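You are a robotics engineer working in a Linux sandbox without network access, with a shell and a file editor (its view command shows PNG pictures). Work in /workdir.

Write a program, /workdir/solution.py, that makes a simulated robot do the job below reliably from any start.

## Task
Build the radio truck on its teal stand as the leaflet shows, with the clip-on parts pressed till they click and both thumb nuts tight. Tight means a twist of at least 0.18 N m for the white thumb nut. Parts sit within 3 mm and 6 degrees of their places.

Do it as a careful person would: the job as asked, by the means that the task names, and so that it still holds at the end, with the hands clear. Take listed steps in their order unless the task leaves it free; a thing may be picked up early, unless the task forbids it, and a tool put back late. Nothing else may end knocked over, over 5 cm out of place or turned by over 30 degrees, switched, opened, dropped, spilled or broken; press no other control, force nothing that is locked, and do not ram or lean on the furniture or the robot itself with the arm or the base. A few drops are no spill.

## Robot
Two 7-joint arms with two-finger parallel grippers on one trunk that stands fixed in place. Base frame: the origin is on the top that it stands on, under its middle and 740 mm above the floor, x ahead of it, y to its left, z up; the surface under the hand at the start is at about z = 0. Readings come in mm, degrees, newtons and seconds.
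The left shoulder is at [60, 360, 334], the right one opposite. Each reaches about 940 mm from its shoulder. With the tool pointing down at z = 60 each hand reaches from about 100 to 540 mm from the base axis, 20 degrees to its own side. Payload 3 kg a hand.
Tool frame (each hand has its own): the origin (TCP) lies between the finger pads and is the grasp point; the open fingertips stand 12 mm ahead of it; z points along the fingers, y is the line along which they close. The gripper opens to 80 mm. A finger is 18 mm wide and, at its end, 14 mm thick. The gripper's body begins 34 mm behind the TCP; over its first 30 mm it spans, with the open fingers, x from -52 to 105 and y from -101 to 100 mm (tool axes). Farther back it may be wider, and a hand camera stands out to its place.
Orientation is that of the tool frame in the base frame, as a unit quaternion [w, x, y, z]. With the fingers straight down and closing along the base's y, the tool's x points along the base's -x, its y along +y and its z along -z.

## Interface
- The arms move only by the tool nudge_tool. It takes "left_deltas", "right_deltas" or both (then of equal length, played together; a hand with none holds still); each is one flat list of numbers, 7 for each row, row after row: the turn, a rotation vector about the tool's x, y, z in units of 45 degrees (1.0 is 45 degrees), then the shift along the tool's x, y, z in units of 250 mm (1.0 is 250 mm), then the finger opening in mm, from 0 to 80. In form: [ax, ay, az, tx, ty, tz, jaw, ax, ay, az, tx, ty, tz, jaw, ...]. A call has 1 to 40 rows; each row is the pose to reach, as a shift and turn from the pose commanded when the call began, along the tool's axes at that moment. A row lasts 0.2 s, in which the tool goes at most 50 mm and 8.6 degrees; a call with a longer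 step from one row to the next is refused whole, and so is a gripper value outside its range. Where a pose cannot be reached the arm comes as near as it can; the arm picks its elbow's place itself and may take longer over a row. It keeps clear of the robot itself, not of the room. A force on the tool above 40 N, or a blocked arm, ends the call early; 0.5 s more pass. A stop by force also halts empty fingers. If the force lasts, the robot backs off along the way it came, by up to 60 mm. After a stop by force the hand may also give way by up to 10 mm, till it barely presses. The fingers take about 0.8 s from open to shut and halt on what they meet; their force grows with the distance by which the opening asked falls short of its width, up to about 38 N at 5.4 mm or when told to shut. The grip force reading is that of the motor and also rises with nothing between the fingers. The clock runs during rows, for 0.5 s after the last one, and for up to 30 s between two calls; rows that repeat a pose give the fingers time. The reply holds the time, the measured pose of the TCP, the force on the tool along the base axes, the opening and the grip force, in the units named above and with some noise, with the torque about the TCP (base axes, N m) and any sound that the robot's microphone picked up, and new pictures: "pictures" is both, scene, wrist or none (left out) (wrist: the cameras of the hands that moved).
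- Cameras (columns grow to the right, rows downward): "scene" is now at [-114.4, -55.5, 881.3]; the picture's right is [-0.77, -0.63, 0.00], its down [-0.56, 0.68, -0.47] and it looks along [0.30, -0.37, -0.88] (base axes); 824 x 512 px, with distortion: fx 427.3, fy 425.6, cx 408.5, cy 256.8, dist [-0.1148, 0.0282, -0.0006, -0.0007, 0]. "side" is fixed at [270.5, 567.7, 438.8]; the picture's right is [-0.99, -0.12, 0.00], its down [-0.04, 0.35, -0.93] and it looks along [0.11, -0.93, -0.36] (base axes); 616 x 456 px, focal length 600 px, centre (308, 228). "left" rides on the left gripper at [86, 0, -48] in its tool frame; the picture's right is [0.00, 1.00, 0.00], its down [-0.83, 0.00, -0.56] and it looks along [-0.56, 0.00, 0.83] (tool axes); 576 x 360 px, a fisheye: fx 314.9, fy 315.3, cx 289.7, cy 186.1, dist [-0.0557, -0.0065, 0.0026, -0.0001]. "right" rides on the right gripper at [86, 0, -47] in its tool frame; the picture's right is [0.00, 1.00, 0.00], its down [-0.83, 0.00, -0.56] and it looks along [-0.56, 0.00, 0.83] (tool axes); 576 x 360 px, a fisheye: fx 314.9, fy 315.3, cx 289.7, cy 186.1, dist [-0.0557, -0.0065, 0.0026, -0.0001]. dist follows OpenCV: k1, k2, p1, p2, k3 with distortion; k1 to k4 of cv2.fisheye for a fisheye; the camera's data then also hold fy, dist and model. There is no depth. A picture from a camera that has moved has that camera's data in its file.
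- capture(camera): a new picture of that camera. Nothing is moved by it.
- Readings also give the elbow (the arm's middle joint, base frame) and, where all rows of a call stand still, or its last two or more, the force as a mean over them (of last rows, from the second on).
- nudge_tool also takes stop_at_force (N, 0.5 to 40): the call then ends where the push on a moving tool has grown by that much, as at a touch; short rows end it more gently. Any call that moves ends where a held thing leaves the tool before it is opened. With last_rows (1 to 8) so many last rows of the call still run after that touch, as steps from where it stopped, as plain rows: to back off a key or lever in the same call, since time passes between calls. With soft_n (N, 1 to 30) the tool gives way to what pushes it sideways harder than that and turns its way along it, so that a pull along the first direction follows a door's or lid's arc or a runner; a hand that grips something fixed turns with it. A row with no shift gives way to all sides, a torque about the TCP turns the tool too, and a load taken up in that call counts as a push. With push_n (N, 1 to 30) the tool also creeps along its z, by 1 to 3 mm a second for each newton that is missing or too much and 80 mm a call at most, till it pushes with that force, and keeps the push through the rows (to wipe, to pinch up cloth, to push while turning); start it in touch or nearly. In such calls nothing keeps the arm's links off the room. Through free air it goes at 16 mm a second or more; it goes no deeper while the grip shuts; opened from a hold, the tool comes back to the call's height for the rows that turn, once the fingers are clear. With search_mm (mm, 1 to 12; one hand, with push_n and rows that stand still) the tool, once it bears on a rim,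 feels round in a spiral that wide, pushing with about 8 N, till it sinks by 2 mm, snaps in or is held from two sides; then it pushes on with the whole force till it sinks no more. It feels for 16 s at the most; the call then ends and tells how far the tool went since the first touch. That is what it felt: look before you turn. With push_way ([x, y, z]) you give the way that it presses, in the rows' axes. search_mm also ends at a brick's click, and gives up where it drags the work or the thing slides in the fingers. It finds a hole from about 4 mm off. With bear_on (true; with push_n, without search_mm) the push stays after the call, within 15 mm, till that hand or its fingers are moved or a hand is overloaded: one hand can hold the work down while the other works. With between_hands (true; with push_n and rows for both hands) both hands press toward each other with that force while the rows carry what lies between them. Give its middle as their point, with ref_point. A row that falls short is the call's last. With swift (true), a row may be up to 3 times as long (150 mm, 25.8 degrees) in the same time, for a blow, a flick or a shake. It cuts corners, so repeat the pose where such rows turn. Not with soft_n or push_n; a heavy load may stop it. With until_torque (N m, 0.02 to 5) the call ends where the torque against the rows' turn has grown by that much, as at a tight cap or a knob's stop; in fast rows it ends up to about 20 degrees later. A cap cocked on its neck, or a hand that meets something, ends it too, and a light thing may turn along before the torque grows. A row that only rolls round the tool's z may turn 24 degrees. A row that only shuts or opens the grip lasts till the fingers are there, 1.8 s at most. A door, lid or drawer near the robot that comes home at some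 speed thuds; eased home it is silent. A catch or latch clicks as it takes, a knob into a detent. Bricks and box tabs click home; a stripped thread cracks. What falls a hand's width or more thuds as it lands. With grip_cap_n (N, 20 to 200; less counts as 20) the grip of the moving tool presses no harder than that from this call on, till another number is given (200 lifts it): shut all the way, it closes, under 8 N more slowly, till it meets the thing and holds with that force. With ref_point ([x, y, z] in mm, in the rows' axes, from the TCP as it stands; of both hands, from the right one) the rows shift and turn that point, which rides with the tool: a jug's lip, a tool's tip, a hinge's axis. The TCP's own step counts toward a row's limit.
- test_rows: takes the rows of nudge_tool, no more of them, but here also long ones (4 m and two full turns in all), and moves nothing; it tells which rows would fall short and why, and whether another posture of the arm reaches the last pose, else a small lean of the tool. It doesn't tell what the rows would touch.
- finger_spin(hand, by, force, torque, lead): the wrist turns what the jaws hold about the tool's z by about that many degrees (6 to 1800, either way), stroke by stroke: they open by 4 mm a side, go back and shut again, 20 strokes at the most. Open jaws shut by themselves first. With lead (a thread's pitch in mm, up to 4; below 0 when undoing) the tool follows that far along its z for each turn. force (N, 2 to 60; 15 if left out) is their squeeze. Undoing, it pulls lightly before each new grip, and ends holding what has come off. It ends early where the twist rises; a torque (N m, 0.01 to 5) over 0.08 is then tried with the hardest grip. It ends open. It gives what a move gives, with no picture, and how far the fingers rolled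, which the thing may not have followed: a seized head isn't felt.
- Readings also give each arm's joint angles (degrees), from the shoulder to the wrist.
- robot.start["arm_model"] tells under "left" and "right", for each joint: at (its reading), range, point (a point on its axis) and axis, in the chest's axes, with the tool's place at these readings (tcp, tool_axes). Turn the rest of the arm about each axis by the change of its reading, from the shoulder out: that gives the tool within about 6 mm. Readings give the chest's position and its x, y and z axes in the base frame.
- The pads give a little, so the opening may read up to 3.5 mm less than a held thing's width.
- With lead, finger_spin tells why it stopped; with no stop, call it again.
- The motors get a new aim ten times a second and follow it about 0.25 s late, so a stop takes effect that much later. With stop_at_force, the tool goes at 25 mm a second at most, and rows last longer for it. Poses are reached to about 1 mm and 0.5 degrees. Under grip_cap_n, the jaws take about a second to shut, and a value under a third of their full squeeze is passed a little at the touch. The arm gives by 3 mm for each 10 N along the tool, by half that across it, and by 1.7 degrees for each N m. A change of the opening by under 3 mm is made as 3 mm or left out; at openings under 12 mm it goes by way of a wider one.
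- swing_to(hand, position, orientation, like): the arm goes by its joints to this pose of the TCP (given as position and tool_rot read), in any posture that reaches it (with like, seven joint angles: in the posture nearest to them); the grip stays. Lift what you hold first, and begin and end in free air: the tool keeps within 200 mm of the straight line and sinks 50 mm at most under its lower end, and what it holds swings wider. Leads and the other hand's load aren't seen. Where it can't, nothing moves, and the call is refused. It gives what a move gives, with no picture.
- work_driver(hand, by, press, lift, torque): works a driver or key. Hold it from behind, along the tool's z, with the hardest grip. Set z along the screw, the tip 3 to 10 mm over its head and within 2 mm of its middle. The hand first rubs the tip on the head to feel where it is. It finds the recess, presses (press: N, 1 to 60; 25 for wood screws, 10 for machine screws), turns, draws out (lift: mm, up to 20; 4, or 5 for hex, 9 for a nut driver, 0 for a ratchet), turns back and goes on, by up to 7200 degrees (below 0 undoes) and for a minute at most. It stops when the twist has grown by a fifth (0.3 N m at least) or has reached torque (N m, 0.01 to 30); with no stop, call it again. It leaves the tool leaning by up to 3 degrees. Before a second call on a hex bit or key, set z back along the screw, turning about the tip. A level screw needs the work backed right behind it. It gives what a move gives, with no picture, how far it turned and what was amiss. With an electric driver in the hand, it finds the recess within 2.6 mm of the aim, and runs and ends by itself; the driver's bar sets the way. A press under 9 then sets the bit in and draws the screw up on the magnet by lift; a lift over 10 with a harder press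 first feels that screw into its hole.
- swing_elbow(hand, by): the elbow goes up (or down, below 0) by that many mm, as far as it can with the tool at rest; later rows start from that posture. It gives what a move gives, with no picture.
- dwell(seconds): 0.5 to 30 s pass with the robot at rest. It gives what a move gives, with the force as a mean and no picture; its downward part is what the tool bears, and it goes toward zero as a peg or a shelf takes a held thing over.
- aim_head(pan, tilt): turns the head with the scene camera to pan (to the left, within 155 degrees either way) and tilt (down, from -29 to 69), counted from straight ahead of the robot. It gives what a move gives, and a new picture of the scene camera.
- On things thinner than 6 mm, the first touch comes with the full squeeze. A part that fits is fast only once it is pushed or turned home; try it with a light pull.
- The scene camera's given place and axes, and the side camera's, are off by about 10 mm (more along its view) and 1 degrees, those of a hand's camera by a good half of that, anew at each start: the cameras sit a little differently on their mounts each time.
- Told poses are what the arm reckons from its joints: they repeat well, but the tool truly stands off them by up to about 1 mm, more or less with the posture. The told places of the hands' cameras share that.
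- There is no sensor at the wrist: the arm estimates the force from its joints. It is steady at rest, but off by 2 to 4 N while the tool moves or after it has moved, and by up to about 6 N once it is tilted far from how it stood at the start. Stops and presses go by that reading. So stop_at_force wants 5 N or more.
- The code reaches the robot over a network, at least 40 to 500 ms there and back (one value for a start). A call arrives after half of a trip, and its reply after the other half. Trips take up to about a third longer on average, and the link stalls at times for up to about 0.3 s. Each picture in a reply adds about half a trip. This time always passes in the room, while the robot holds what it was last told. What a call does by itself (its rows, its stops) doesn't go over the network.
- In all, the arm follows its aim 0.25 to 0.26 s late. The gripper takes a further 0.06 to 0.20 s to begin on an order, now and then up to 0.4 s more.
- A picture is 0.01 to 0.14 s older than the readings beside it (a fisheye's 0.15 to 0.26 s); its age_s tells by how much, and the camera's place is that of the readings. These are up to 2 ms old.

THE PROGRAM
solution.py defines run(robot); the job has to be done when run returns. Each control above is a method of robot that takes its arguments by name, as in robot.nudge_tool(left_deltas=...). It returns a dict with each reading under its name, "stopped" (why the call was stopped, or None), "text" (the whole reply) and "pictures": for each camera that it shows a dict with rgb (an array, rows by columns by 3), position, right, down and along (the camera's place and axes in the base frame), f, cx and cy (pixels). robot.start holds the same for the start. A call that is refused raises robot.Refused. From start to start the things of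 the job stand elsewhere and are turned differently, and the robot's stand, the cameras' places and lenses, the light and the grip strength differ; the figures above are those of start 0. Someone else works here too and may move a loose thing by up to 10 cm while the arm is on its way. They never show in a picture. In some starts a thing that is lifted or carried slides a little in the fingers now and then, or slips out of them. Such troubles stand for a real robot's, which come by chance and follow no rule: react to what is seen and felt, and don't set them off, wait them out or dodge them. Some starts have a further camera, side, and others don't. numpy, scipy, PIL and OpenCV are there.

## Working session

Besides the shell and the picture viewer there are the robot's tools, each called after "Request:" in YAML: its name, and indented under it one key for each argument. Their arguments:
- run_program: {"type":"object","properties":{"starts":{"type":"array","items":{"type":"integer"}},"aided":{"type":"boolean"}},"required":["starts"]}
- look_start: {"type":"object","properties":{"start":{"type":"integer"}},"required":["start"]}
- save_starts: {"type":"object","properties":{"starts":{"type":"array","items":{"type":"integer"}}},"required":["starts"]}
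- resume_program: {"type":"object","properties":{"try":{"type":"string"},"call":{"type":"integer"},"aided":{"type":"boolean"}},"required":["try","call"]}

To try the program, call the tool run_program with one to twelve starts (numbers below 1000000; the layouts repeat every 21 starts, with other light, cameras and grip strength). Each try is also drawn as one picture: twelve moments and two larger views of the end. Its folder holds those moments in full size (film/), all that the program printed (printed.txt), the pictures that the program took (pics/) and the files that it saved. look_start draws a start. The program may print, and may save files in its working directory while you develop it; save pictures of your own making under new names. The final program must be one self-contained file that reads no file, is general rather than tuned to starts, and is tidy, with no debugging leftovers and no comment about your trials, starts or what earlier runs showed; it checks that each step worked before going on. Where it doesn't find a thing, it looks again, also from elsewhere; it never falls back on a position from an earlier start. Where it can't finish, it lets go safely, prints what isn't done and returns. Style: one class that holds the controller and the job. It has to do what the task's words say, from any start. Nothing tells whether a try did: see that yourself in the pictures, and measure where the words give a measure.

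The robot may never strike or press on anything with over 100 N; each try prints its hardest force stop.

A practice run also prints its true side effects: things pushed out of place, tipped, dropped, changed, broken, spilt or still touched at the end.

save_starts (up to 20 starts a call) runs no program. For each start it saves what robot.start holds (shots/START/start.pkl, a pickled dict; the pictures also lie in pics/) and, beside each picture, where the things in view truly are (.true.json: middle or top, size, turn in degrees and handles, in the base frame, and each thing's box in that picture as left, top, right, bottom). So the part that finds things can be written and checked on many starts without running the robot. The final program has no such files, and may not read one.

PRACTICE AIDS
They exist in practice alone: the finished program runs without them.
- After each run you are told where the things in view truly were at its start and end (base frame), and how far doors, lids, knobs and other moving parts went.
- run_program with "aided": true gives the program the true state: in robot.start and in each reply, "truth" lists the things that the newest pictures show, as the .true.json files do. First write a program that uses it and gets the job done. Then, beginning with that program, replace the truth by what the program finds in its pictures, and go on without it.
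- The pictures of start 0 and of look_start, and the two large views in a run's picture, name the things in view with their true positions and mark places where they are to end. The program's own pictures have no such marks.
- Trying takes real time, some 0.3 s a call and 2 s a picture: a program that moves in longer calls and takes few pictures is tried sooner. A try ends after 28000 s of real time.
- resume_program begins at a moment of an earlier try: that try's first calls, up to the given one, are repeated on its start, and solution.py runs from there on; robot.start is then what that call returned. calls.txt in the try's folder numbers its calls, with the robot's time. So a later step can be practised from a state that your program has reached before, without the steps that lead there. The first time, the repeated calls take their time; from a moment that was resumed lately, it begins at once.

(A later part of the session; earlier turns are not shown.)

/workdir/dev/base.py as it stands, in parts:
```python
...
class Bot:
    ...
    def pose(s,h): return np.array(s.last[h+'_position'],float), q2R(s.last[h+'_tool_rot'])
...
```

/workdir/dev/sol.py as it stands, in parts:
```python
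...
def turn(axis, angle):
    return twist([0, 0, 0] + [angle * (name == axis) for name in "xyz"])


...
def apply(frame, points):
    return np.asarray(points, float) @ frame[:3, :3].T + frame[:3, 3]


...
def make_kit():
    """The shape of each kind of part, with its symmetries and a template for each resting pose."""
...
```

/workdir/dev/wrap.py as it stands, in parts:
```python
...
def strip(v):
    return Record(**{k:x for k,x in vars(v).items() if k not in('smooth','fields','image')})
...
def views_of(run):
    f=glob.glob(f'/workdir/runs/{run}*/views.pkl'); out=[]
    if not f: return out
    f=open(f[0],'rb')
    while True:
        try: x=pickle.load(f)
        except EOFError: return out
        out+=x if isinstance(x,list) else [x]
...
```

```bash
cd /workdir; awk '$1>=780 && $1<=902' runs/066_start33/log.txt | cut -c1-190 | grep -v "shut" | head -70;  cd dev; S=250 C=5 ../py multi.py 066_start33:850,860,870,880,902,913,918,929,943,955:seat:45 | tail -2 | cut -c1-200
```

```text
783 == seat left 0.85 [0 0 15 0 0 0] 8.00 4.00 [0 0]
786 place seat 0.47 [4.1 -0.0 -0.0 0.0 0.0 176.6] 1
813 found seat 1.45 [192.0 -246.3 5.3] [-0.7 -0.0 -0.7]
813 seek seat 11 []
813 -- seat 3 1241s
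813 shift seat left 1.16 2.77 [268.35 -261.62]
815 place seat 1.14 [-0.1 0.1 0.4 0.4 0.1 0.4] 6
817 place seat 0.95 [1.5 0.3 -1.1 0.3 -0.0 0.3] 1
831 shift seat left 0.80 6.82 [278.81 -253.64]
834 place seat 1.14 [0.1 0.8 0.1 0.4 0.0 0.4] 1
836 place seat 1.18 [0.7 -0.1 -0.0 -0.1 0.1 -0.1] 2
849 shift seat left 4.86 0.85 [219.00 -246.62]
851 place seat 0.94 [-0.0 0.5 38.3 178.6 -0.0 0.0] 1
851 replan [0.14 178.63]
851 shift seat left 2.88 0.48 [249.13 -262.12]
854 place seat 0.63 [-0.0 -0.9 -0.2 -2.9 0.0 -0.0] 2
856 place seat 0.63 [-0.0 -1.6 5.2 4.8 0.0 0.0] 1
866   stopped nudge row 1 (left hand): touch [3.5 1.4 2.4]
869 == seat left 0.48 [0 0 15 0 0 0] 8.00 4.00 [0 0]
872 place seat 0.53 [8.4 -1.2 0.0 -0.0 0.0 8.4] 1
874 place seat 0.72 [6.1 -1.1 -0.0 -0.1 -0.1 173.3] 2
874 replan [14.70 178.31]
874 -- seat 4 1337s
874 == seat left 1.46 [-2 0 16 0 16 0] 8.00 4.00 [16 15]
879 place seat 0.77 [-0.1 -0.0 -0.1 0.0 0.0 -0.1] 3
881 place seat 0.61 [-3.0 0.2 -0.0 0.0 -0.1 -1.8] 4
889 carrier [-1.1 -1.3 -0.4 0.0 -0.2 -0.1] [0.40 130]
891 carrier [-1.2 -1.1 -0.1 -0.0 -0.2 0.0] [0.33 217]
893 carrier [-0.6 -0.2 0.3 -0.1 -0.1 0.1] [0.22 272]
895 pecks [0.78] at [0.0 0.0 0.0] [0.6 -0.1 0.2]
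896 pushed [0.2 -0.4 -0.3] 24.30
897 pushed [0.3 -0.5 -0.4] 32.00
902 carrier [-1.0 -1.5 -0.9 0.1 -0.0 -0.2] [0.65 223]
902 inspect seat 1.16 0.75 [-0.6 0.6 -0.3 -0.4 -0.5 0.8]
902 -- seat 5 1377s
```

View /workdir/m1.png

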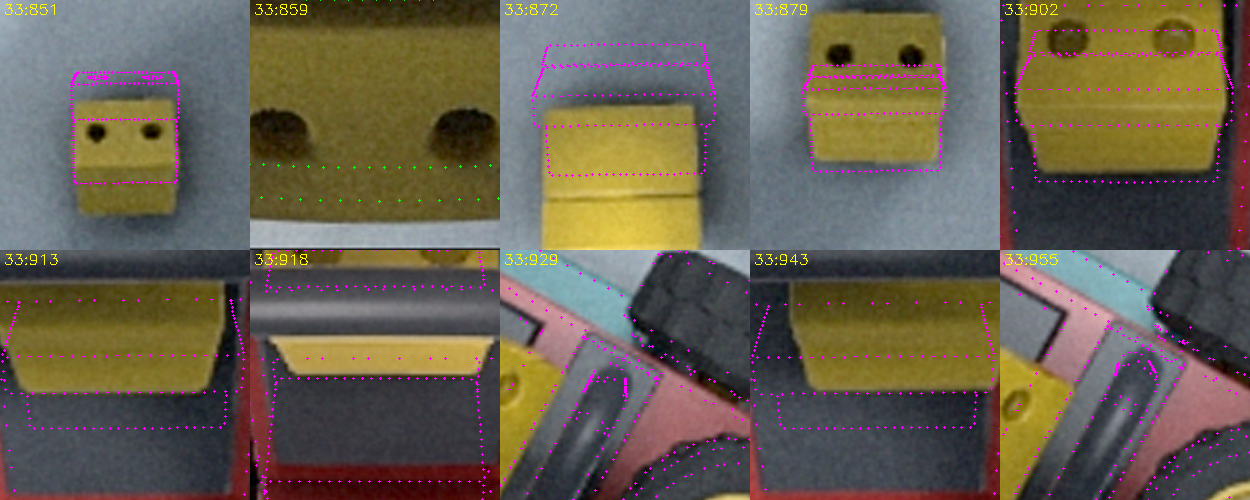

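```bash
cd /workdir; n=$(grep -n -- "-- aerial 1" runs/066_start35/log.txt | cut -d: -f1); tail -n +$n runs/066_start35/log.txt | cut -c1-190 | grep -v "shut\|review" | head -75
```

```text
==> runs/066_start35/log.txt <==
776 -- aerial 1 1123s
776 == aerial left 0.20 [0 0 90 0 0 0] 8.00 4.00 [0 0]
781 place aerial 0.91 [0.1 -0.4 -0.2 0.0 -0.0 0.3] 6
783 place aerial 0.86 [-0.0 -0.1 -0.3 -0.0 0.0 0.2] 7
790 carrier [-0.1 0.8 -0.7 0.0 -0.1 -0.3] [0.50 258]
792 carrier [-0.1 0.8 -1.0 -0.0 -0.1 -0.3] [0.50 507]
794 carrier [-0.1 0.8 -1.3 0.0 -0.0 -0.2] [0.51 749]
812 pecks [2.9 3.2 5.9 5.7 5.5 5.6 5.6 5.6 5.6 5.8 5.7 5.6 5.8 5.7 5.7 5.5 2.1] at [-1.6 -2.8 -0.0] [-0.8 -2.0 -0.0]
813 pushed [1.5 -1.8 -0.2] 17.20
816 carrier [-0.1 0.9 -1.4 -0.0 0.0 -0.1] [0.50 991]
838 pecks [2.2 2.2 2.0 2.1 2.2 2.2 2.1 2.1 2.2 1.9 2.1 2.0 1.9 1.9 1.9 2.0 2.0 1.9 1.9 2.0 1.9] at [0.0 0.0 0.0] [0.8 0.4 -0.0]
839 pushed [1.7 -1.5 -0.6] 15.60
840 pushed [2.5 -2.4 -1.3] 18.60
841 pushed [3.4 -2.7 -1.8] 23.10
846 carrier [-0.2 1.4 -0.9 -0.0 -0.2 -0.7] [0.50 240]
846 inspect aerial 16.57 0.36 [-12.6 -1.7 1.1 8.8 8.7 -8.7]
854 carrier [-0.3 1.5 -1.0 -0.2 0.3 -1.0] [0.54 997]
854 inspect aerial 21.90 0.16 [-9.3 12.7 4.2 17.1 17.5 0.2]
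863 carrier [-0.2 1.8 -0.5 -0.1 0.1 -0.9] [0.56 1014]
863 inspect aerial 22.84 0.20 [-16.6 5.5 4.0 17.7 17.8 8.7]
888 seek aerial 12 [aerial]
953 seek aerial 28 [aerial]
1018 seek aerial 28 [aerial]
1018 -- aerial 4 1479s
1029 carrier [-0.4 1.7 -0.7 -0.0 0.2 -0.9] [0.55 1008]
1029 inspect aerial 23.78 0.16 [-16.8 4.0 4.0 17.7 17.0 8.4]
1055 seek aerial 12 [aerial]
1121 seek aerial 28 [aerial]
1186 seek aerial 28 [aerial]
1186 -- aerial 7 1624s
1197 carrier [-0.4 1.7 -1.1 -0.0 -0.0 -1.0] [0.57 1031]
1197 inspect aerial 0.52 0.16 [-0.1 0.5 -0.3 0.1 -0.0 0.0]
1221 seek aerial 12 [aerial]
1283 found aerial 0.63 [475.4 333.0 45.6] [0.0 -0.0 1.0]
1283 seek aerial 27 []
1283 -- aerial 8 1709s
1283 == aerial left 0.20 [0 0 90 0 0 0] 8.00 4.00 [0 0]
1288 place aerial 0.28 [0.1 0.1 0.0 0.0 0.0 0.1] 6
1313 seek aerial 12 [aerial]
1374 seek aerial 28 [aerial]
1440 seek aerial 28 [aerial]
1440 -- aerial 11 1842s
1471 seek aerial 13 [aerial]
1537 seek aerial 28 [aerial]
1605 seek aerial 28 [aerial]tail: cannot open '293' for reading: No such file or directory
```

```bash
cd /workdir/dev; S=300 C=4 ../py multi.py 066_start35:783,786,790,794,816,846,848,850:aerial:70 | tail -2 | cut -c1-200; cat multi.py | head -40
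```

```text
"multi.py RUN:n:kind[:r] ... -> m1.png (overlay tiles)"
import sys,subprocess,cv2,numpy as np
from wrap import *
from sv import sheet
SH={}; V={}; ims=[]; S=int(__import__('os').environ.get('S',330)); cols=int(__import__('os').environ.get('C',5))
for a in sys.argv[1:]:
    run,ns,kind,*rest=a.split(':'); r=int(rest[0]) if rest else 80; vs=V.get(run) or V.setdefault(run,views_of(run))
    for n in map(int,ns.split(',')):
        v=dress(min(vs,key=lambda v:abs(v.n-n))); im=np.clip(255*(v.rgb[...,::-1]/np.percentile(v.rgb,99))**0.75,0,255).astype(np.uint8)
        th=[(SH.get(k) or SH.setdefault(k,make_shape(SOLIDS[k])),T,st,k) for k,T,st in v.things]
        c=np.array([288,180.]); z=S/2/r
        m=sorted([(st!='held',norm(T[:3,3]-v.tool[:3,3]),i) for i,(s,T,st,k) in enumerate(th) if k==kind.replace('_',' ')])
        if m: s,T=th[m[0][2]][:2]; c=project(v,apply(T,s.middle))
        M=np.array([[z,0,0],[0,z,0.]]); M[:,2]=z*(r-c); im=cv2.warpAffine(im,M,(S,S),flags=cv2.INTER_CUBIC if z>1 else cv2.INTER_AREA)
        for s,T,st,k in th if len(rest)<2 else []:
            if norm(T[:3,3]-v.tool[:3,3])>330: continue
            pts=seen_edges(v,s,T,[(a,b) for a,b,_,_ in th if b is not T and norm(b[:3,3]-T[:3,3])<150],250)[0]
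            for p in project(v,pts)@M[:,:2].T+M[:,2]: cv2.circle(im,(int(round(p[0])),int(round(p[1]))),int(z>1.5),(0,255,0) if st=='held' else (255,0,255),-1)
        cv2.putText(im,run.split('start')[-1]+':'+str(v.n),(3,14),0,0.5,(0,255,255),1); ims.append(im)
sheet(ims,min(cols,len(ims)),'/workdir/m1.png')
```

View /workdir/m1.png

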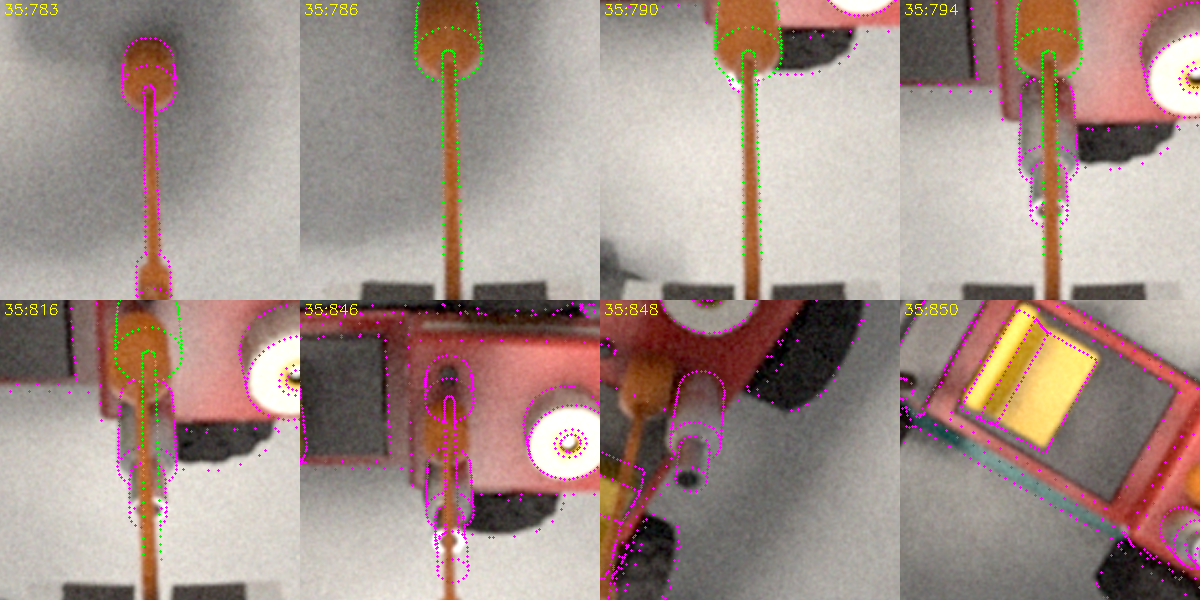

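```bash
cd /workdir; cat > dev/st_peck.py <<'E'
import re,glob,sys
rows=[]
for f in sorted(sum([glob.glob(f'/workdir/runs/{r}*/log.txt') for r in sys.argv[1:]],[])):
    L=open(f).read().splitlines(); kind=None
    for i,l in enumerate(L):
        w=l.split()
        if len(w)<2: continue
        if w[1]=='==': kind=' '.join(w[2:4]) if w[3] not in('left','right') else w[2]; arm='l' if ' left ' in l else 'r'; tilt=l.split('[')[-1].strip(']').split()[-1]
        if w[1]=='carrier': cz=float(l.split('[')[1].split()[2])
        if w[1]=='pecks':
            h=[float(x) for x in l.split('[')[1].split(']')[0].split()]; nxt=' '.join(L[i+1:i+6]); nxt=re.split('carrier|pecks|--',nxt)[0]
            rows.append((kind,'%s%s%s cz%+.1f %s%s'%(f.split('start')[1].split('/')[0],arm,tilt,cz,h[:1] if len(h)==1 else '%s..%d..%s'%(h[:3],len(h),h[-1]),'' if 'snap' in nxt or 'snap' in L[i-1] else ' NO')))
for k in dict.fromkeys(k for k,_ in rows): print(k,'|',' | '.join(r for kk,r in rows if kk==k).replace('[','').replace(']','').replace(',',''))
E
./py dev/st_peck.py 060 064 066 | cut -c1-900
```

```text
motor | 4l0 cz-0.6 1.33 | 5l0 cz-0.5 1.27 | 7l0 cz-0.2 1.66 | 9l7 cz-0.3 0.99 NO | 0l0 cz-0.4 2.0 | 10l0 cz-0.3 1.38 | 2l7 cz+0.1 0.6 NO | 3l0 cz-0.6 1.34 | 27l0 cz+0.4 0.27 | 29l0 cz-0.6 1.84 | 32l0 cz+0.1 0.95 | 33l0 cz-0.8 2.07 | 34l0 cz-0.4 1.29 | 35l32 cz-1.2 1.28 NO
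receiver | 4l0 cz-0.6 0.71 NO | 4l0 cz-0.5 0.7 3.1 0.8..3..0.8 NO | 5l7 cz-0.4 1.2 NO | 5l7 cz-0.5 1.1 1.4 1.5..13..1.3 | 7r0 cz-0.2 1.06 | 9r0 cz-0.6 1.29 | 0l0 cz-0.2 2.91 0.91..2..0.91 | 10r0 cz-0.7 2.07 | 2r0 cz-0.4 3.3 5.9 5.9..4..3.2 | 3r0 cz-0.1 0.51 | 27l7 cz+0.0 1.11 | 29r0 cz-0.2 1.22 | 32r0 cz-0.2 1.19 | 33r7 cz-0.7 3.6 3.9 1.2..3..1.2 | 34r7 cz-0.5 1.99 | 35r0 cz-0.1 1.23
bumper | 4l7 cz-0.0 0.88 | 5l7 cz-0.4 1.38 | 7l15 cz-0.4 1.57 | 9l15 cz-0.3 0.7 | 0l7 cz-0.1 0.57 | 10l16 cz-0.3 1.51 | 2l7 cz+0.2 1.73 | 3l15 cz-0.6 1.47 | 27l7 cz-0.2 3.7 3.1 3.1..15..4.4 NO | 27l7 cz-0.2 2.0 1.5 2.5..5..2.1 NO | 29l15 cz-0.5 2.29 | 32l16 cz-0.2 0.77 | 33l7 cz-0.1 0.67 | 34l7 cz-0.4 1.1 | 35l15 cz-0.6 1.94
bull bar | 4r64 cz-0.8 1.34 NO | 4r64 cz-1.0 0.1 0.7 0.5..21..2.4 NO | 4r64 cz-1.0 1.1 0.9 1.4..21..1.4 NO | 4r32 cz-0.7 1.38 | 5r56 cz-0.6 2.06 | 7r56 cz-0.3 3.3 3.4 5.4..5..2.6 | 9r64 cz-0.8 2.7 4.7 5.0..4..2.3 | 0r32 cz-0.5 3.8 3.8 3.9..8..1.6 | 10r56 cz-0.6 2.01 | 2r56 cz-1.0 3.8 5.3 5.3..4..2.8 | 3r48 cz+0.0 1.73 | 27r64 cz-0.9 1.58 | 29r48 cz+0.1 0.69 | 32r56 cz-0.3 3.5 3.4 3.4..12..3.1 | 33r40 cz-0.3 3.91 2.71..2..2.71 | 34r64 cz+0.1 3.76 2.16..2..2.16 NO | 34r64 cz-0.2 4.16 2.46..2..2.46 | 35r64 cz-0.5 1.95
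roll bar | 4r48 cz-0.3 3.7 3.7 3.2..21..3.5 NO | 4r48 cz-0.4 3.4 3.6 3.0..21..3.6 NO | 4l0 cz-0.2 -0.07 NO | 4l0 cz-0.2 0.0 1.9 2.1..5..-0.2 | 7l48 cz-0.2 1.24 | 9r48 cz-0.5 4.0 3.9 4.1..21..4.1 NO | 9r48 cz-0.4 3.9 3.1 4.0..21..3.0 NO | 0r48 cz+0.3 4.3 4.0 4.4..21..4.0 NO | 0r48 cz+0.3 4.2 2.8 4.0..8..1.6 | 2l48 cz-0.3 3.3 3.5 2.8..21..2.5 NO | 2l48 cz-0.3 2.3 2.2 3.0..21..2.6 NO | 29r48 cz-0.0 1.84 | 32r48 cz-0.5 1.18 | 33l48 cz-0.3 0.46 | 34r48 cz-0.7 0.61 | 35l48 cz-0.4 0.68
seat | 4l0 cz-0.9 2.17 | 7l0 cz-0.7 2.5 5.2 2.5..3..2.5 | 9l7 cz-1.2 1.44 | 0l0 cz+0.1 2.8 5.4 2.8..3..2.8 NO | 0l0 cz-0.6 3.3 6.1 3.2..3..3.2 NO | 0l7 cz-0.2 1.88 | 2l0 cz-0.5 1.58 | 29l0 cz-1.1 1.48 | 32l0 cz-0.8 2.6 2.5 2.6..5..2.4 | 33l15 cz+0.3 0.78 NO | 33l0 cz+0.1 6.8 6.8 6.5..21..6.1 NO | 33l0 cz+0.3 3.9 4.1 4.0..16..2.6 NO | 34l0 cz-0.7 3.9 4.9 2.2..3..2.2 | 35l7 cz-0.3 1.34
exhaust | 4r48 cz-0.6 3.8 3.8 1.1..3..1.1 | 7l48 cz-0.6 1.74 | 9l48 cz-0.7 2.5 5.0 2.4..3..2.4 | 0r48 cz+0.1 4.78 2.48..2..2.48 | 2l48 cz-0.3 1.55 | 29l48 cz-0.5 0.72 | 32l56 cz-0.6 4.9 5.0 4.7..4..2.2 | 34l48 cz-0.8 1.75 | 35r48 cz+0.1 0.58
aerial | 4l0 cz+0.2 0.41 NO | 4l0 cz+0.2 0.4 0.3 3.0..4..0.4 NO | 7r0 cz-0.8 4.4 4.2 4.2..15..0.9 | 9l0 cz-1.4 1.95 | 0l0 cz+0.4 2.5 4.9 4.8..4..2.7 | 2r7 cz-0.8 2.15 | 29r0 cz-0.9 4.26 1.66..2..1.66 | 32l0 cz-0.2 1.08 | 34l0 cz-0.8 1.82 | 35l0 cz-1.3 2.9 3.2 5.9..17..2.1 NO | 35l0 cz-1.4 2.2 2.2 2.0..21..1.9 NO
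cab | 4r24 cz-0.7 1.13 | 7r7 cz-0.3 0.61 | 9r7 cz-0.7 1.15 NO | 9r7 cz-0.9 1.5 1.4 1.3..14..1.6 | 0l7 cz+0.5 1.43 | 2l7 cz-0.4 1.47 | 29l7 cz-0.8 0.94 | 32l8 cz-1.1 1.54 | 34l7 cz-0.9 0.99
beacon | 4l40 cz-0.6 2.6 2.6 5.5..4..2.5 NO | 4l40 cz-0.3 2.2 2.3 5.0..4..2.2 | 4l0 cz-0.6 1.55 NO | 4l0 cz-0.6 1.8 4.6 1.9..3..1.9 | 7l15 cz-0.7 2.03 | 7r40 cz+0.3 0.47 | 9r0 cz-0.7 1.66 | 9r0 cz-0.5 1.67 | 0l0 cz-0.3 3.4 3.3 6.3..5..3.4 | 0l0 cz+0.0 5.16 2.76..2..2.76 | 2r7 cz-0.7 1.85 | 2r40 cz-0.3 1.8 | 29r0 cz-0.4 2.84 1.54..2..1.54 | 29r24 cz-0.4 1.45 | 32r0 cz-0.2 4.1 4.0 4.1..4..1.2 | 32l24 cz-0.1 1.11 | 34l7 cz-0.9 2.3 5.3 2.4..3..2.4 | 34r0 cz-0.3 1.81
```

```bash
cd /workdir; for d in runs/056* runs/060* runs/062* runs/064* runs/066*; do awk -v d=${d#runs/} '/ == | shift /{k=$3" "$4} / shut /{s=$1} /SLIP/{p=1; printf "%s %s shut@%d slip@%d ",d,k,s,$1} p&&/found|inspect/{print substr($0,1,90); p=0}' $d/log.txt; done | cut -c1-170; grep -c SLID runs/06[046]*/log.txt | tr '\n' ' '; sed -n '/^def outline/,$p' src/30_vision.py | head -190
```

```text
056_start0 spare wheel shut@892 slip@896 921 found spare wheel 1.51 [484.1 -10.1 9.4] [-0.0 0.0 1.0]
056_start0 roll bar shut@1046 slip@1050 1076 found roll bar 1.39 [388.6 -143.9 6.9] [1.0 0.0 -0.1]
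056_start0 beacon left shut@1527 slip@1529 1687 found beacon 0.72 [477.2 85.3 7.5] [0.0 0.0 1.0]
056_start1 bumper left shut@468 slip@470 492 found bumper 0.67 [388.2 -67.3 12.4] [1.0 -0.0 0.0]
056_start2 bumper right shut@166 slip@171 193 found bumper 0.91 [400.0 -458.0 5.9] [-0.0 0.0 -1.0]
056_start2 bumper right shut@1246 slip@1252 1280 found bumper 0.67 [477.3 -382.4 12.4] [1.0 0.0 0.0]
056_start8 motor left shut@214 slip@222 245 found motor 1.06 [202.5 -185.7 9.3] [-0.0 0.0 1.0]
060_start4 beacon right shut@209 slip@214 237 found beacon 1.15 [424.0 -13.4 7.0] [1.0 0.0 0.0]
060_start4 bull bar shut@659 slip@666 693 found bull bar 1.19 [438.8 -667.3 5.6] [0.8 0.0 -0.6]
064_start0 bull bar shut@653 slip@659 681 found bull bar 0.93 [376.1 -417.4 19.1] [0.0 0.0 1.0]
064_start0 roll bar shut@1024 slip@1029 1058 found roll bar 1.25 [345.5 9.0 6.2] [1.0 0.0 -0.1]
064_start3 nut right shut@693 slip@698 722 found nut 1.65 [385.5 145.5 6.5] [0.0 -0.0 1.0]
064_start3 nut right shut@785 slip@790 810 found nut 1.66 [352.4 201.1 7.1] [0.0 0.0 1.0]
066_start27 roll bar shut@111 slip@118 150 found roll bar 1.27 [215.5 -61.0 6.6] [1.0 -0.0 -0.1]
066_start27 body right shut@725 slip@729 774 found body 1.40 [287.1 -527.2 16.2] [-0.0 0.0 1.0]
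066_start33 seat left shut@686 slip@691 714 found seat 1.43 [447.4 -147.3 5.5] [-0.7 -0.0 -0.7]
runs/060_start4/log.txt:3 runs/060_start5/log.txt:0 runs/060_start7/log.txt:1 runs/060_start9/log.txt:0 runs/064_start0/log.txt:1 runs/064_start10/log.txt:0 runs/064_start2/log.txt:1 runs/064_start3/log.txt:0 runs/066_start27/log.txt:2 runs/066_start29/log.txt:0 runs/066_start32/log.txt:0 runs/066_start33/log.txt:0 runs/066_start34/log.txt:0 runs/066_start35/log.txt:0 
```

```bash
cd /workdir/dev; awk '$1>=686 && $1<=790' ../runs/066_start33/log.txt | cut -c1-150 | grep -v "shut\|carrier" | head -24; cat > t_tr.py <<'E'
from wrap import *
import sys
run,name=sys.argv[1:3]; last=None
for v in views_of(run):
    for t in v.truth:
        if name in t.get('name',''):
            s=str({k:x for k,x in t.items() if k not in('box','name','size')})
            if s!=last and v.n>=int(sys.argv[3]) and v.n<=int(sys.argv[4]): print(v.n,s[:200])
            last=s
E
../py t_tr.py 066_start33 seat 600 900 | cut -c1-200 | head -30; sed -n '/^def seen_edges/,/^def imprint/p' ../src/30_vision.py | head -120
```

```text
691   SLIP  []
714 found seat 1.43 [447.4 -147.3 5.5] [-0.7 -0.0 -0.7]
714 seek seat 11 []
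714 -- seat 2 1109s
714 shift seat left 0.00
716 place seat 1.01 [0.3 -0.1 0.3 -0.2 0.1 -0.1] 6
720   stopped nudge row 3 (left hand): touch [3.0 1.9 1.9]
720 sink [0.1 0.1 4.9] [3.0 1.9 1.9]
721 drag seat [-107.48 -107.48] [1.0 4.4 7.8]
722 dragged [-107.5 -107.5 0.0] [2.9 2.4 2.1]
748 review beacon 0.50
748 found seat 1.64 [433.9 -164.8 5.4] [-0.7 0.0 -0.7]
748 seek seat 12 []
748 shift seat left 1.17 5.52 [295.95 -261.62]
750 place seat 1.08 [0.5 0.1 0.2 0.2 0.2 0.1] 6
752 place seat 1.19 [0.2 0.0 0.1 -0.0 -0.1 -0.0] 7
765 shift seat left 3.48 0.85 [219.00 -246.62]
768 place seat 0.70 [0.1 -0.3 3.8 0.5 -0.1 0.0] 1
770 place seat 0.47 [0.1 -1.3 7.9 -4.6 0.0 0.0] 2
783 == seat left 0.85 [0 0 15 0 0 0] 8.00 4.00 [0 0]
786 place seat 0.47 [4.1 -0.0 -0.0 0.0 0.0 176.6] 1
693 {'centre': [448.0, -149.0, 6.0], 'yaw': 81.0, 'tilt': 136, 'foot_top_z': [-15.0, 28.0]}
726 {'centre': [435.0, -166.0, 6.0], 'yaw': 82.0, 'tilt': 136, 'foot_top_z': [-15.0, 28.0]}
755 {'centre': [434.0, -166.0, 7.0], 'yaw': 82.0, 'tilt': 136, 'foot_top_z': [-15.0, 28.0]}
760 {'centre': [281.0, -262.0, 136.0], 'yaw': 142.0, 'tilt': 90, 'foot_top_z': [122.0, 150.0]}
768 {'centre': [271.0, -262.0, 6.0], 'yaw': -1.0, 'tilt': 136, 'foot_top_z': [-15.0, 28.0]}
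773 {'centre': [270.0, -262.0, 7.0], 'yaw': 5.0, 'tilt': 135, 'foot_top_z': [-15.0, 29.0]}
778 {'centre': [206.0, -247.0, 136.0], 'yaw': 176.0, 'tilt': 81, 'foot_top_z': [119.0, 152.0]}
786 {'centre': [192.0, -247.0, 6.0], 'yaw': 0.0, 'tilt': 136, 'foot_top_z': [-15.0, 28.0]}
820 {'centre': [192.0, -247.0, 7.0], 'yaw': 0.0, 'tilt': 136, 'foot_top_z': [-15.0, 28.0]}
826 {'centre': [281.0, -262.0, 127.0], 'yaw': -180.0, 'tilt': 136, 'foot_top_z': [105.0, 149.0]}
834 {'centre': [281.0, -262.0, 6.0], 'yaw': 180.0, 'tilt': 136, 'foot_top_z': [-15.0, 28.0]}
839 {'centre': [281.0, -261.0, 7.0], 'yaw': 179.0, 'tilt': 136, 'foot_top_z': [-15.0, 28.0]}
844 {'centre': [264.0, -263.0, 137.0], 'yaw': -102.0, 'tilt': 90, 'foot_top_z': [122.0, 151.0]}
851 {'centre': [254.0, -270.0, 6.0], 'yaw': 31.0, 'tilt': 136, 'foot_top_z': [-15.0, 28.0]}
859 {'centre': [255.0, -271.0, 7.0], 'yaw': 30.0, 'tilt': 137, 'foot_top_z': [-15.0, 28.0]}
864 {'centre': [242.0, -267.0, 127.0], 'yaw': -150.0, 'tilt': 157, 'foot_top_z': [106.0, 148.0]}
872 {'centre': [230.0, -273.0, 6.0], 'yaw': -149.0, 'tilt': 136, 'foot_top_z': [-15.0, 28.0]}
884 {'centre': [229.0, -272.0, 7.0], 'yaw': -151.0, 'tilt': 136, 'foot_top_z': [-15.0, 29.0]}
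889 {'centre': [326.0, 14.0, 154.0], 'yaw': 89.0, 'tilt': 136, 'foot_top_z': [132.0, 176.0]}
891 {'centre': [325.0, 15.0, 108.0], 'yaw': 89.0, 'tilt': 136, 'foot_top_z': [86.0, 130.0]}
893 {'centre': [325.0, 16.0, 91.0], 'yaw': 89.0, 'tilt': 136, 'foot_top_z': [69.0, 113.0]}
def seen_edges(view, shape, frame, others=(), most=700):
    """The shape's edges that this picture shows past the fingers and the other (shape, frame) pairs."""
    eye = view.frame[:3, 3]
    points, tangents = outline(shape, frame, eye, most)
    keep = np.flatnonzero(in_picture(view, project(view, points), 5))
    for other, place in list(view.blockers) + list(others):
        keep = keep[~hidden(other, place, points[keep], eye)]
    return points[keep], tangents[keep]


def find_edges(view, points, tangents, reach):
    """For each edge point: pixels to the picture's nearest edge, how sure that is, and pixels per mm of motion."""
    pixels = project(view, points)
    along = unit(project(view, points + 0.1 * tangents) - pixels)
    across = along[:, ::-1] * [-1, 1]
    gain = np.stack([((project(view, points + 0.05 * way) - pixels) * across).sum(1) / 0.05 for way in np.eye(3)], 1)
    steps = np.arange(-reach - 1, reach + 1.01, 0.5)
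    line = pixels[:, None] + across[:, None] * steps[:, None]
    profile = sum(sample(smoothed(view.image), line + k * along[:, None]) for k in (-1.2, 0, 1.2)) / 3
    slope = norm(profile[:, 2:] - profile[:, :-2], axis=2)
    middle = slope[:, 1:-1]
    merit = np.sqrt(middle) * (middle >= slope[:, :-2]) * (middle >= slope[:, 2:]) * np.exp(-(steps[2:-2] / reach) ** 2)
    best, rows = merit.argmax(1) + 1, np.arange(len(points))
    before, peak, after = slope[rows, best - 1], slope[rows, best], slope[rows, best + 1]
    offset = steps[best + 1] + 0.25 * (before - after) / np.minimum(before - 2 * peak + after, -1e-6)
    found = (merit.max(1) > 0) & in_picture(view, pixels, reach + 2)
    return np.where(found, offset, 0), found * peak ** 2 / (peak ** 2 + 49), gain


def robust_step(slopes, offsets, weights, stiffness, pull, reach):
    """Least-squares step that discounts stray edges and is held back by a prior."""
    step = np.zeros(slopes.shape[1])
    for _ in range(6):
        weight = weights / (1 + ((offsets - slopes @ step) / max(0.5, reach / 4)) ** 2) ** 2
        step = np.linalg.solve(slopes.T @ (slopes * weight[:, None]) + stiffness,
                               slopes.T @ (weight * offsets) + stiffness @ pull)
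    return step


def fit(views, members, frame, spread, axes=np.eye(3), others=(), reaches=(5, 3, 2, 2, 1.5)):
    """Moves a rigid group of (shape, offset) members till its edges lie on the pictures' edges.

    spread says how far the frame may be off, in shifts along and turns about the given axes."""
    basis = np.kron(np.eye(2), axes)
    stiffness = 3 * basis @ np.diag(np.array(spread, float) ** -2) @ basis.T
    start, edges = frame, []
    for index, reach in enumerate(reaches):
        if index % 2 == 0:
            edges = []
            for view in views:
                for shape, offset in members:
                    rest = [(s, frame @ o) for s, o in members if o is not offset] + list(others)
                    points, tangents = seen_edges(view, shape, frame @ offset, rest)
                    if len(points):
                        edges.append((view, apply(inv(frame), points), tangents @ frame[:3, :3]))
        if not edges:
            return frame
        rows = []
        for view, points, tangents in edges:
            points = apply(frame, points)
            zoom = np.clip(230 / norm(points.mean(0) - view.frame[:3, 3]), 1, max(1, reach / 2))
            offsets, weights, gain = find_edges(view, points, tangents @ frame[:3, :3].T, round(2 * reach * zoom) / 2)
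            rows.append(np.c_[gain, np.radians(np.cross(points - frame[:3, 3], gain)), offsets, weights])
        rows = np.vstack(rows)
        pull = np.r_[start[:3, 3] - frame[:3, 3], untwist(start @ inv(frame))[3:]]
        frame = moved(frame, robust_step(rows[:, :6], rows[:, 6], rows[:, 7], stiffness, pull, reach))
    return frame


def edge_field(image, floor=1.5):
    """Per pixel, how surely a thin edge passes, as a vector at twice the angle of its normal."""
    dx, dy = cv2.Sobel(image, cv2.CV_32F, 1, 0, scale=1 / 8), cv2.Sobel(image, cv2.CV_32F, 0, 1, scale=1 / 8)
    mix = np.full((1, 3), 1 / 3, np.float32)
    xx, yy, xy = (cv2.GaussianBlur(cv2.transform(a * b, mix), (0, 0), 0.7) for a, b in ((dx, dx), (dy, dy), (dx, dy)))
    vectors = cv2.merge([xx - yy, 2 * xy])
    energy = cv2.magnitude(xx - yy, 2 * xy) + 1e-6
    slope = np.sqrt(energy)
    ridge = np.maximum(slope - 0.8 * cv2.GaussianBlur(slope, (0, 0), 3), 0) ** 2
    noise = max(0.5, floor * float(np.median(slope[::3, ::3]))) ** 2
    return vectors * (ridge / (ridge + noise) / energy)[..., None]


@lru_cache(24)
def field_of(image, blur):
    return cv2.GaussianBlur(field_of(image, 0), (0, 0), blur) if blur else edge_field(smoothed(image))


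def edge_support(view, points, tangents, blur=0.0, shifts=np.zeros((1, 3))):
    """For each shift and edge point, how well the picture bears that edge out (-1 to 1)."""
    along = unit(project(view, points + 0.1 * tangents) - project(view, points))
    wanted = np.c_[along[:, 1] ** 2 - along[:, 0] ** 2, -2 * along[:, 0] * along[:, 1]].astype(np.float32)
    pixels = project(view, points + shifts[:, None])
    return np.einsum("spk,pk->sp", sample(field_of(view.image, blur), pixels), wanted) * in_picture(view, pixels)


def support(views, shape, frame, others=(), slack=0):
    """The share of the shape's visible edges that the pictures bear out within the slack, and how many points that rests on."""
    shifts = slack * np.vstack([np.zeros(3), np.eye(3), -np.eye(3)])[:7 if slack else 1]
    values = [edge_support(view, *edges, shifts=shifts).max(0) for view in views
              for edges in [seen_edges(view, shape, frame, others, 400)] if len(edges[0])]
    return (float(np.concatenate(values).mean()), sum(map(len, values))) if values else (0.0, 0)


def search(views, shape, frame, span, turns, others=(), step=1.5):
    """The best fitting frame among level shifts within the span and the given turns about the shape's middle."""
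    line = np.arange(-span, span + 0.01, step)
    shifts = np.array([[x, y, 0] for x in line for y in line])
    middle = shift(*apply(frame, shape.middle))
    best = -np.inf, frame
    for angles in turns:
        place = middle @ twist(np.r_[0, 0, 0, angles]) @ inv(middle) @ frame
        total = np.zeros(len(shifts))
        for view in views:
            points, tangents = seen_edges(view, shape, place, others, 220)
            if len(points):
                blur = round(0.9 * step * view.focal[0] / norm(middle[:3, 3] - view.frame[:3, 3])) / 2
                total += edge_support(view, points, tangents, blur, shifts).sum(1) / (len(points) + 20)
        if total.max() > best[0]:
            best = total.max(), shift(*shifts[total.argmax()]) @ place
    return best[1]
```

```bash
cd /workdir/dev; cat t_pose.py; cat > t_f.py <<'E'
from wrap import *
kit=make_kit()
for k,s in kit.items():
    out=[]
    for t in s.templates:
        c=apply(t.pose,s.centre); P=apply(t.pose,s.corners); a=90
        for h in range(0,360,15):
            H=[(lambda u:((c-P)@u).max())((turn('z',h)@turn('y',th))[:3,2]) for th in range(0,60)]
            low=np.flatnonzero(np.array(H)<np.maximum.accumulate(H)-0.15); a=min(a,np.argmax(H[:low[0]]) if len(low) else 90)
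        out.append('%s:%d'%(str(t.pose[2,:3].round(1)).replace(' ',''),a))
    print(k,s.centre.round(1),*out)
E
../py t_f.py | cut -c1-250
```

```text
"every resting pose of every kind on an otherwise bare table"
from t_all import *
kinds=[k.replace('_',' ') for k in sys.argv[1:]] or list(PINCHES)
b=setup(3); rng=np.random.default_rng(1)
for kind in kinds:
    p=b.part(kind)
    for q in b.parts: q.state='lost'
    fit_all(b,b.parts[:p.step])
    for i,t in enumerate(p.shape.templates):
        if i==0: continue
        p.frame,p.state=shift(400,b.stand.frame[1,3]+230)@turn('z',rng.uniform(0,360))@t.pose,'loose'; b.out.clear(); t0=time.time()
        pl=b.ready(p); print(kind,i,t.pose[2,:3].round(1)+0,' '.join(b.out),'%.1f'%pl.cost if pl else 'XX','%.0fs'%(time.time()-t0),flush=True)
stand [-0.1 -0.  13.4]
chassis [-0.1 -0.   5.5] [-0.0.1.]:90 [0.1.0.]:12 [0.-1.0.]:12
motor [-0.   0.7  9.1] [-0.0.1.]:44 [0.4-0.80.4]:2 [-0.4-0.80.4]:2 [1.0.-0.1]:49 [-1.0.-0.1]:49 [0.-1.0.]:10 [0.1.0.]:33 [0.40.-0.9]:0 [-0.40.-0.9]:0 [-0.0.-1.]:5
battery [ 0.  -0.   8.3] [-0.0.1.]:90 [1.0.0.]:19 [0.1.0.]:31 [-0.0.-1.]:90
receiver [ 0.  -0.   8.1] [-0.0.1.]:90 [1.0.0.]:36 [0.1.0.]:27 [-0.0.-1.]:90
geared axle [-0.   0.1  0. ] [-0.0.1.]:6
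plain axle [-0.  0.  0.] [-0.0.1.]:6
bumper [-4.7 -0.   6.1] [-0.0.1.]:90 [1.0.0.]:28 [-1.0.0.]:25 [-0.21.0.]:13 [-0.2-1.0.]:13 [-0.0.-1.]:90
bull bar [ 6.7 -0.   7.4] [-0.0.1.]:90 [1.0.0.]:2 [-1.0.0.]:36 [0.21.0.]:8 [0.2-1.0.]:8 [0.80.-0.5]:90
body [28.3 -0.  14.1] [-0.0.1.]:90 [0.1.0.]:18 [0.-1.0.]:18 [0.10.-1.]:90
spare wheel [-0.  0.  9.] [-0.0.1.]:90 [1.0.0.]:6
nut [-0.   0.   6.8] [-0.0.1.]:90 [1.0.0.]:28
roll bar [-0.   0.  16.7] [-0.0.1.]:28 [1.0.-0.1]:90 [0.1.-0.]:18 [-0.0.-1.]:1
seat [-3.3  0.  10.8] [-0.0.1.]:42 [1.0.0.1]:45 [-1.0.0.]:3 [0.1.0.]:33 [0.-1.0.]:33 [-0.70.-0.7]:90
exhaust [-0.  -0.  16.9] [-0.0.1.]:22 [1.0.0.]:90 [-0.0.-1.]:9
aerial [-0.  -0.  17.8] [-0.0.1.]:21 [1.0.-0.1]:90
cab [-1.5 -0.  23. ] [-0.0.1.]:49 [1.0.0.]:35 [0.1.0.]:41 [0.-1.0.]:41 [-0.90.-0.4]:22 [-0.20.-1.]:1 [0.10.-1.]:43
beacon [0.  0.  7.4] [-0.0.1.]:44 [1.0.0.]:46 [-0.0.-1.]:37
```

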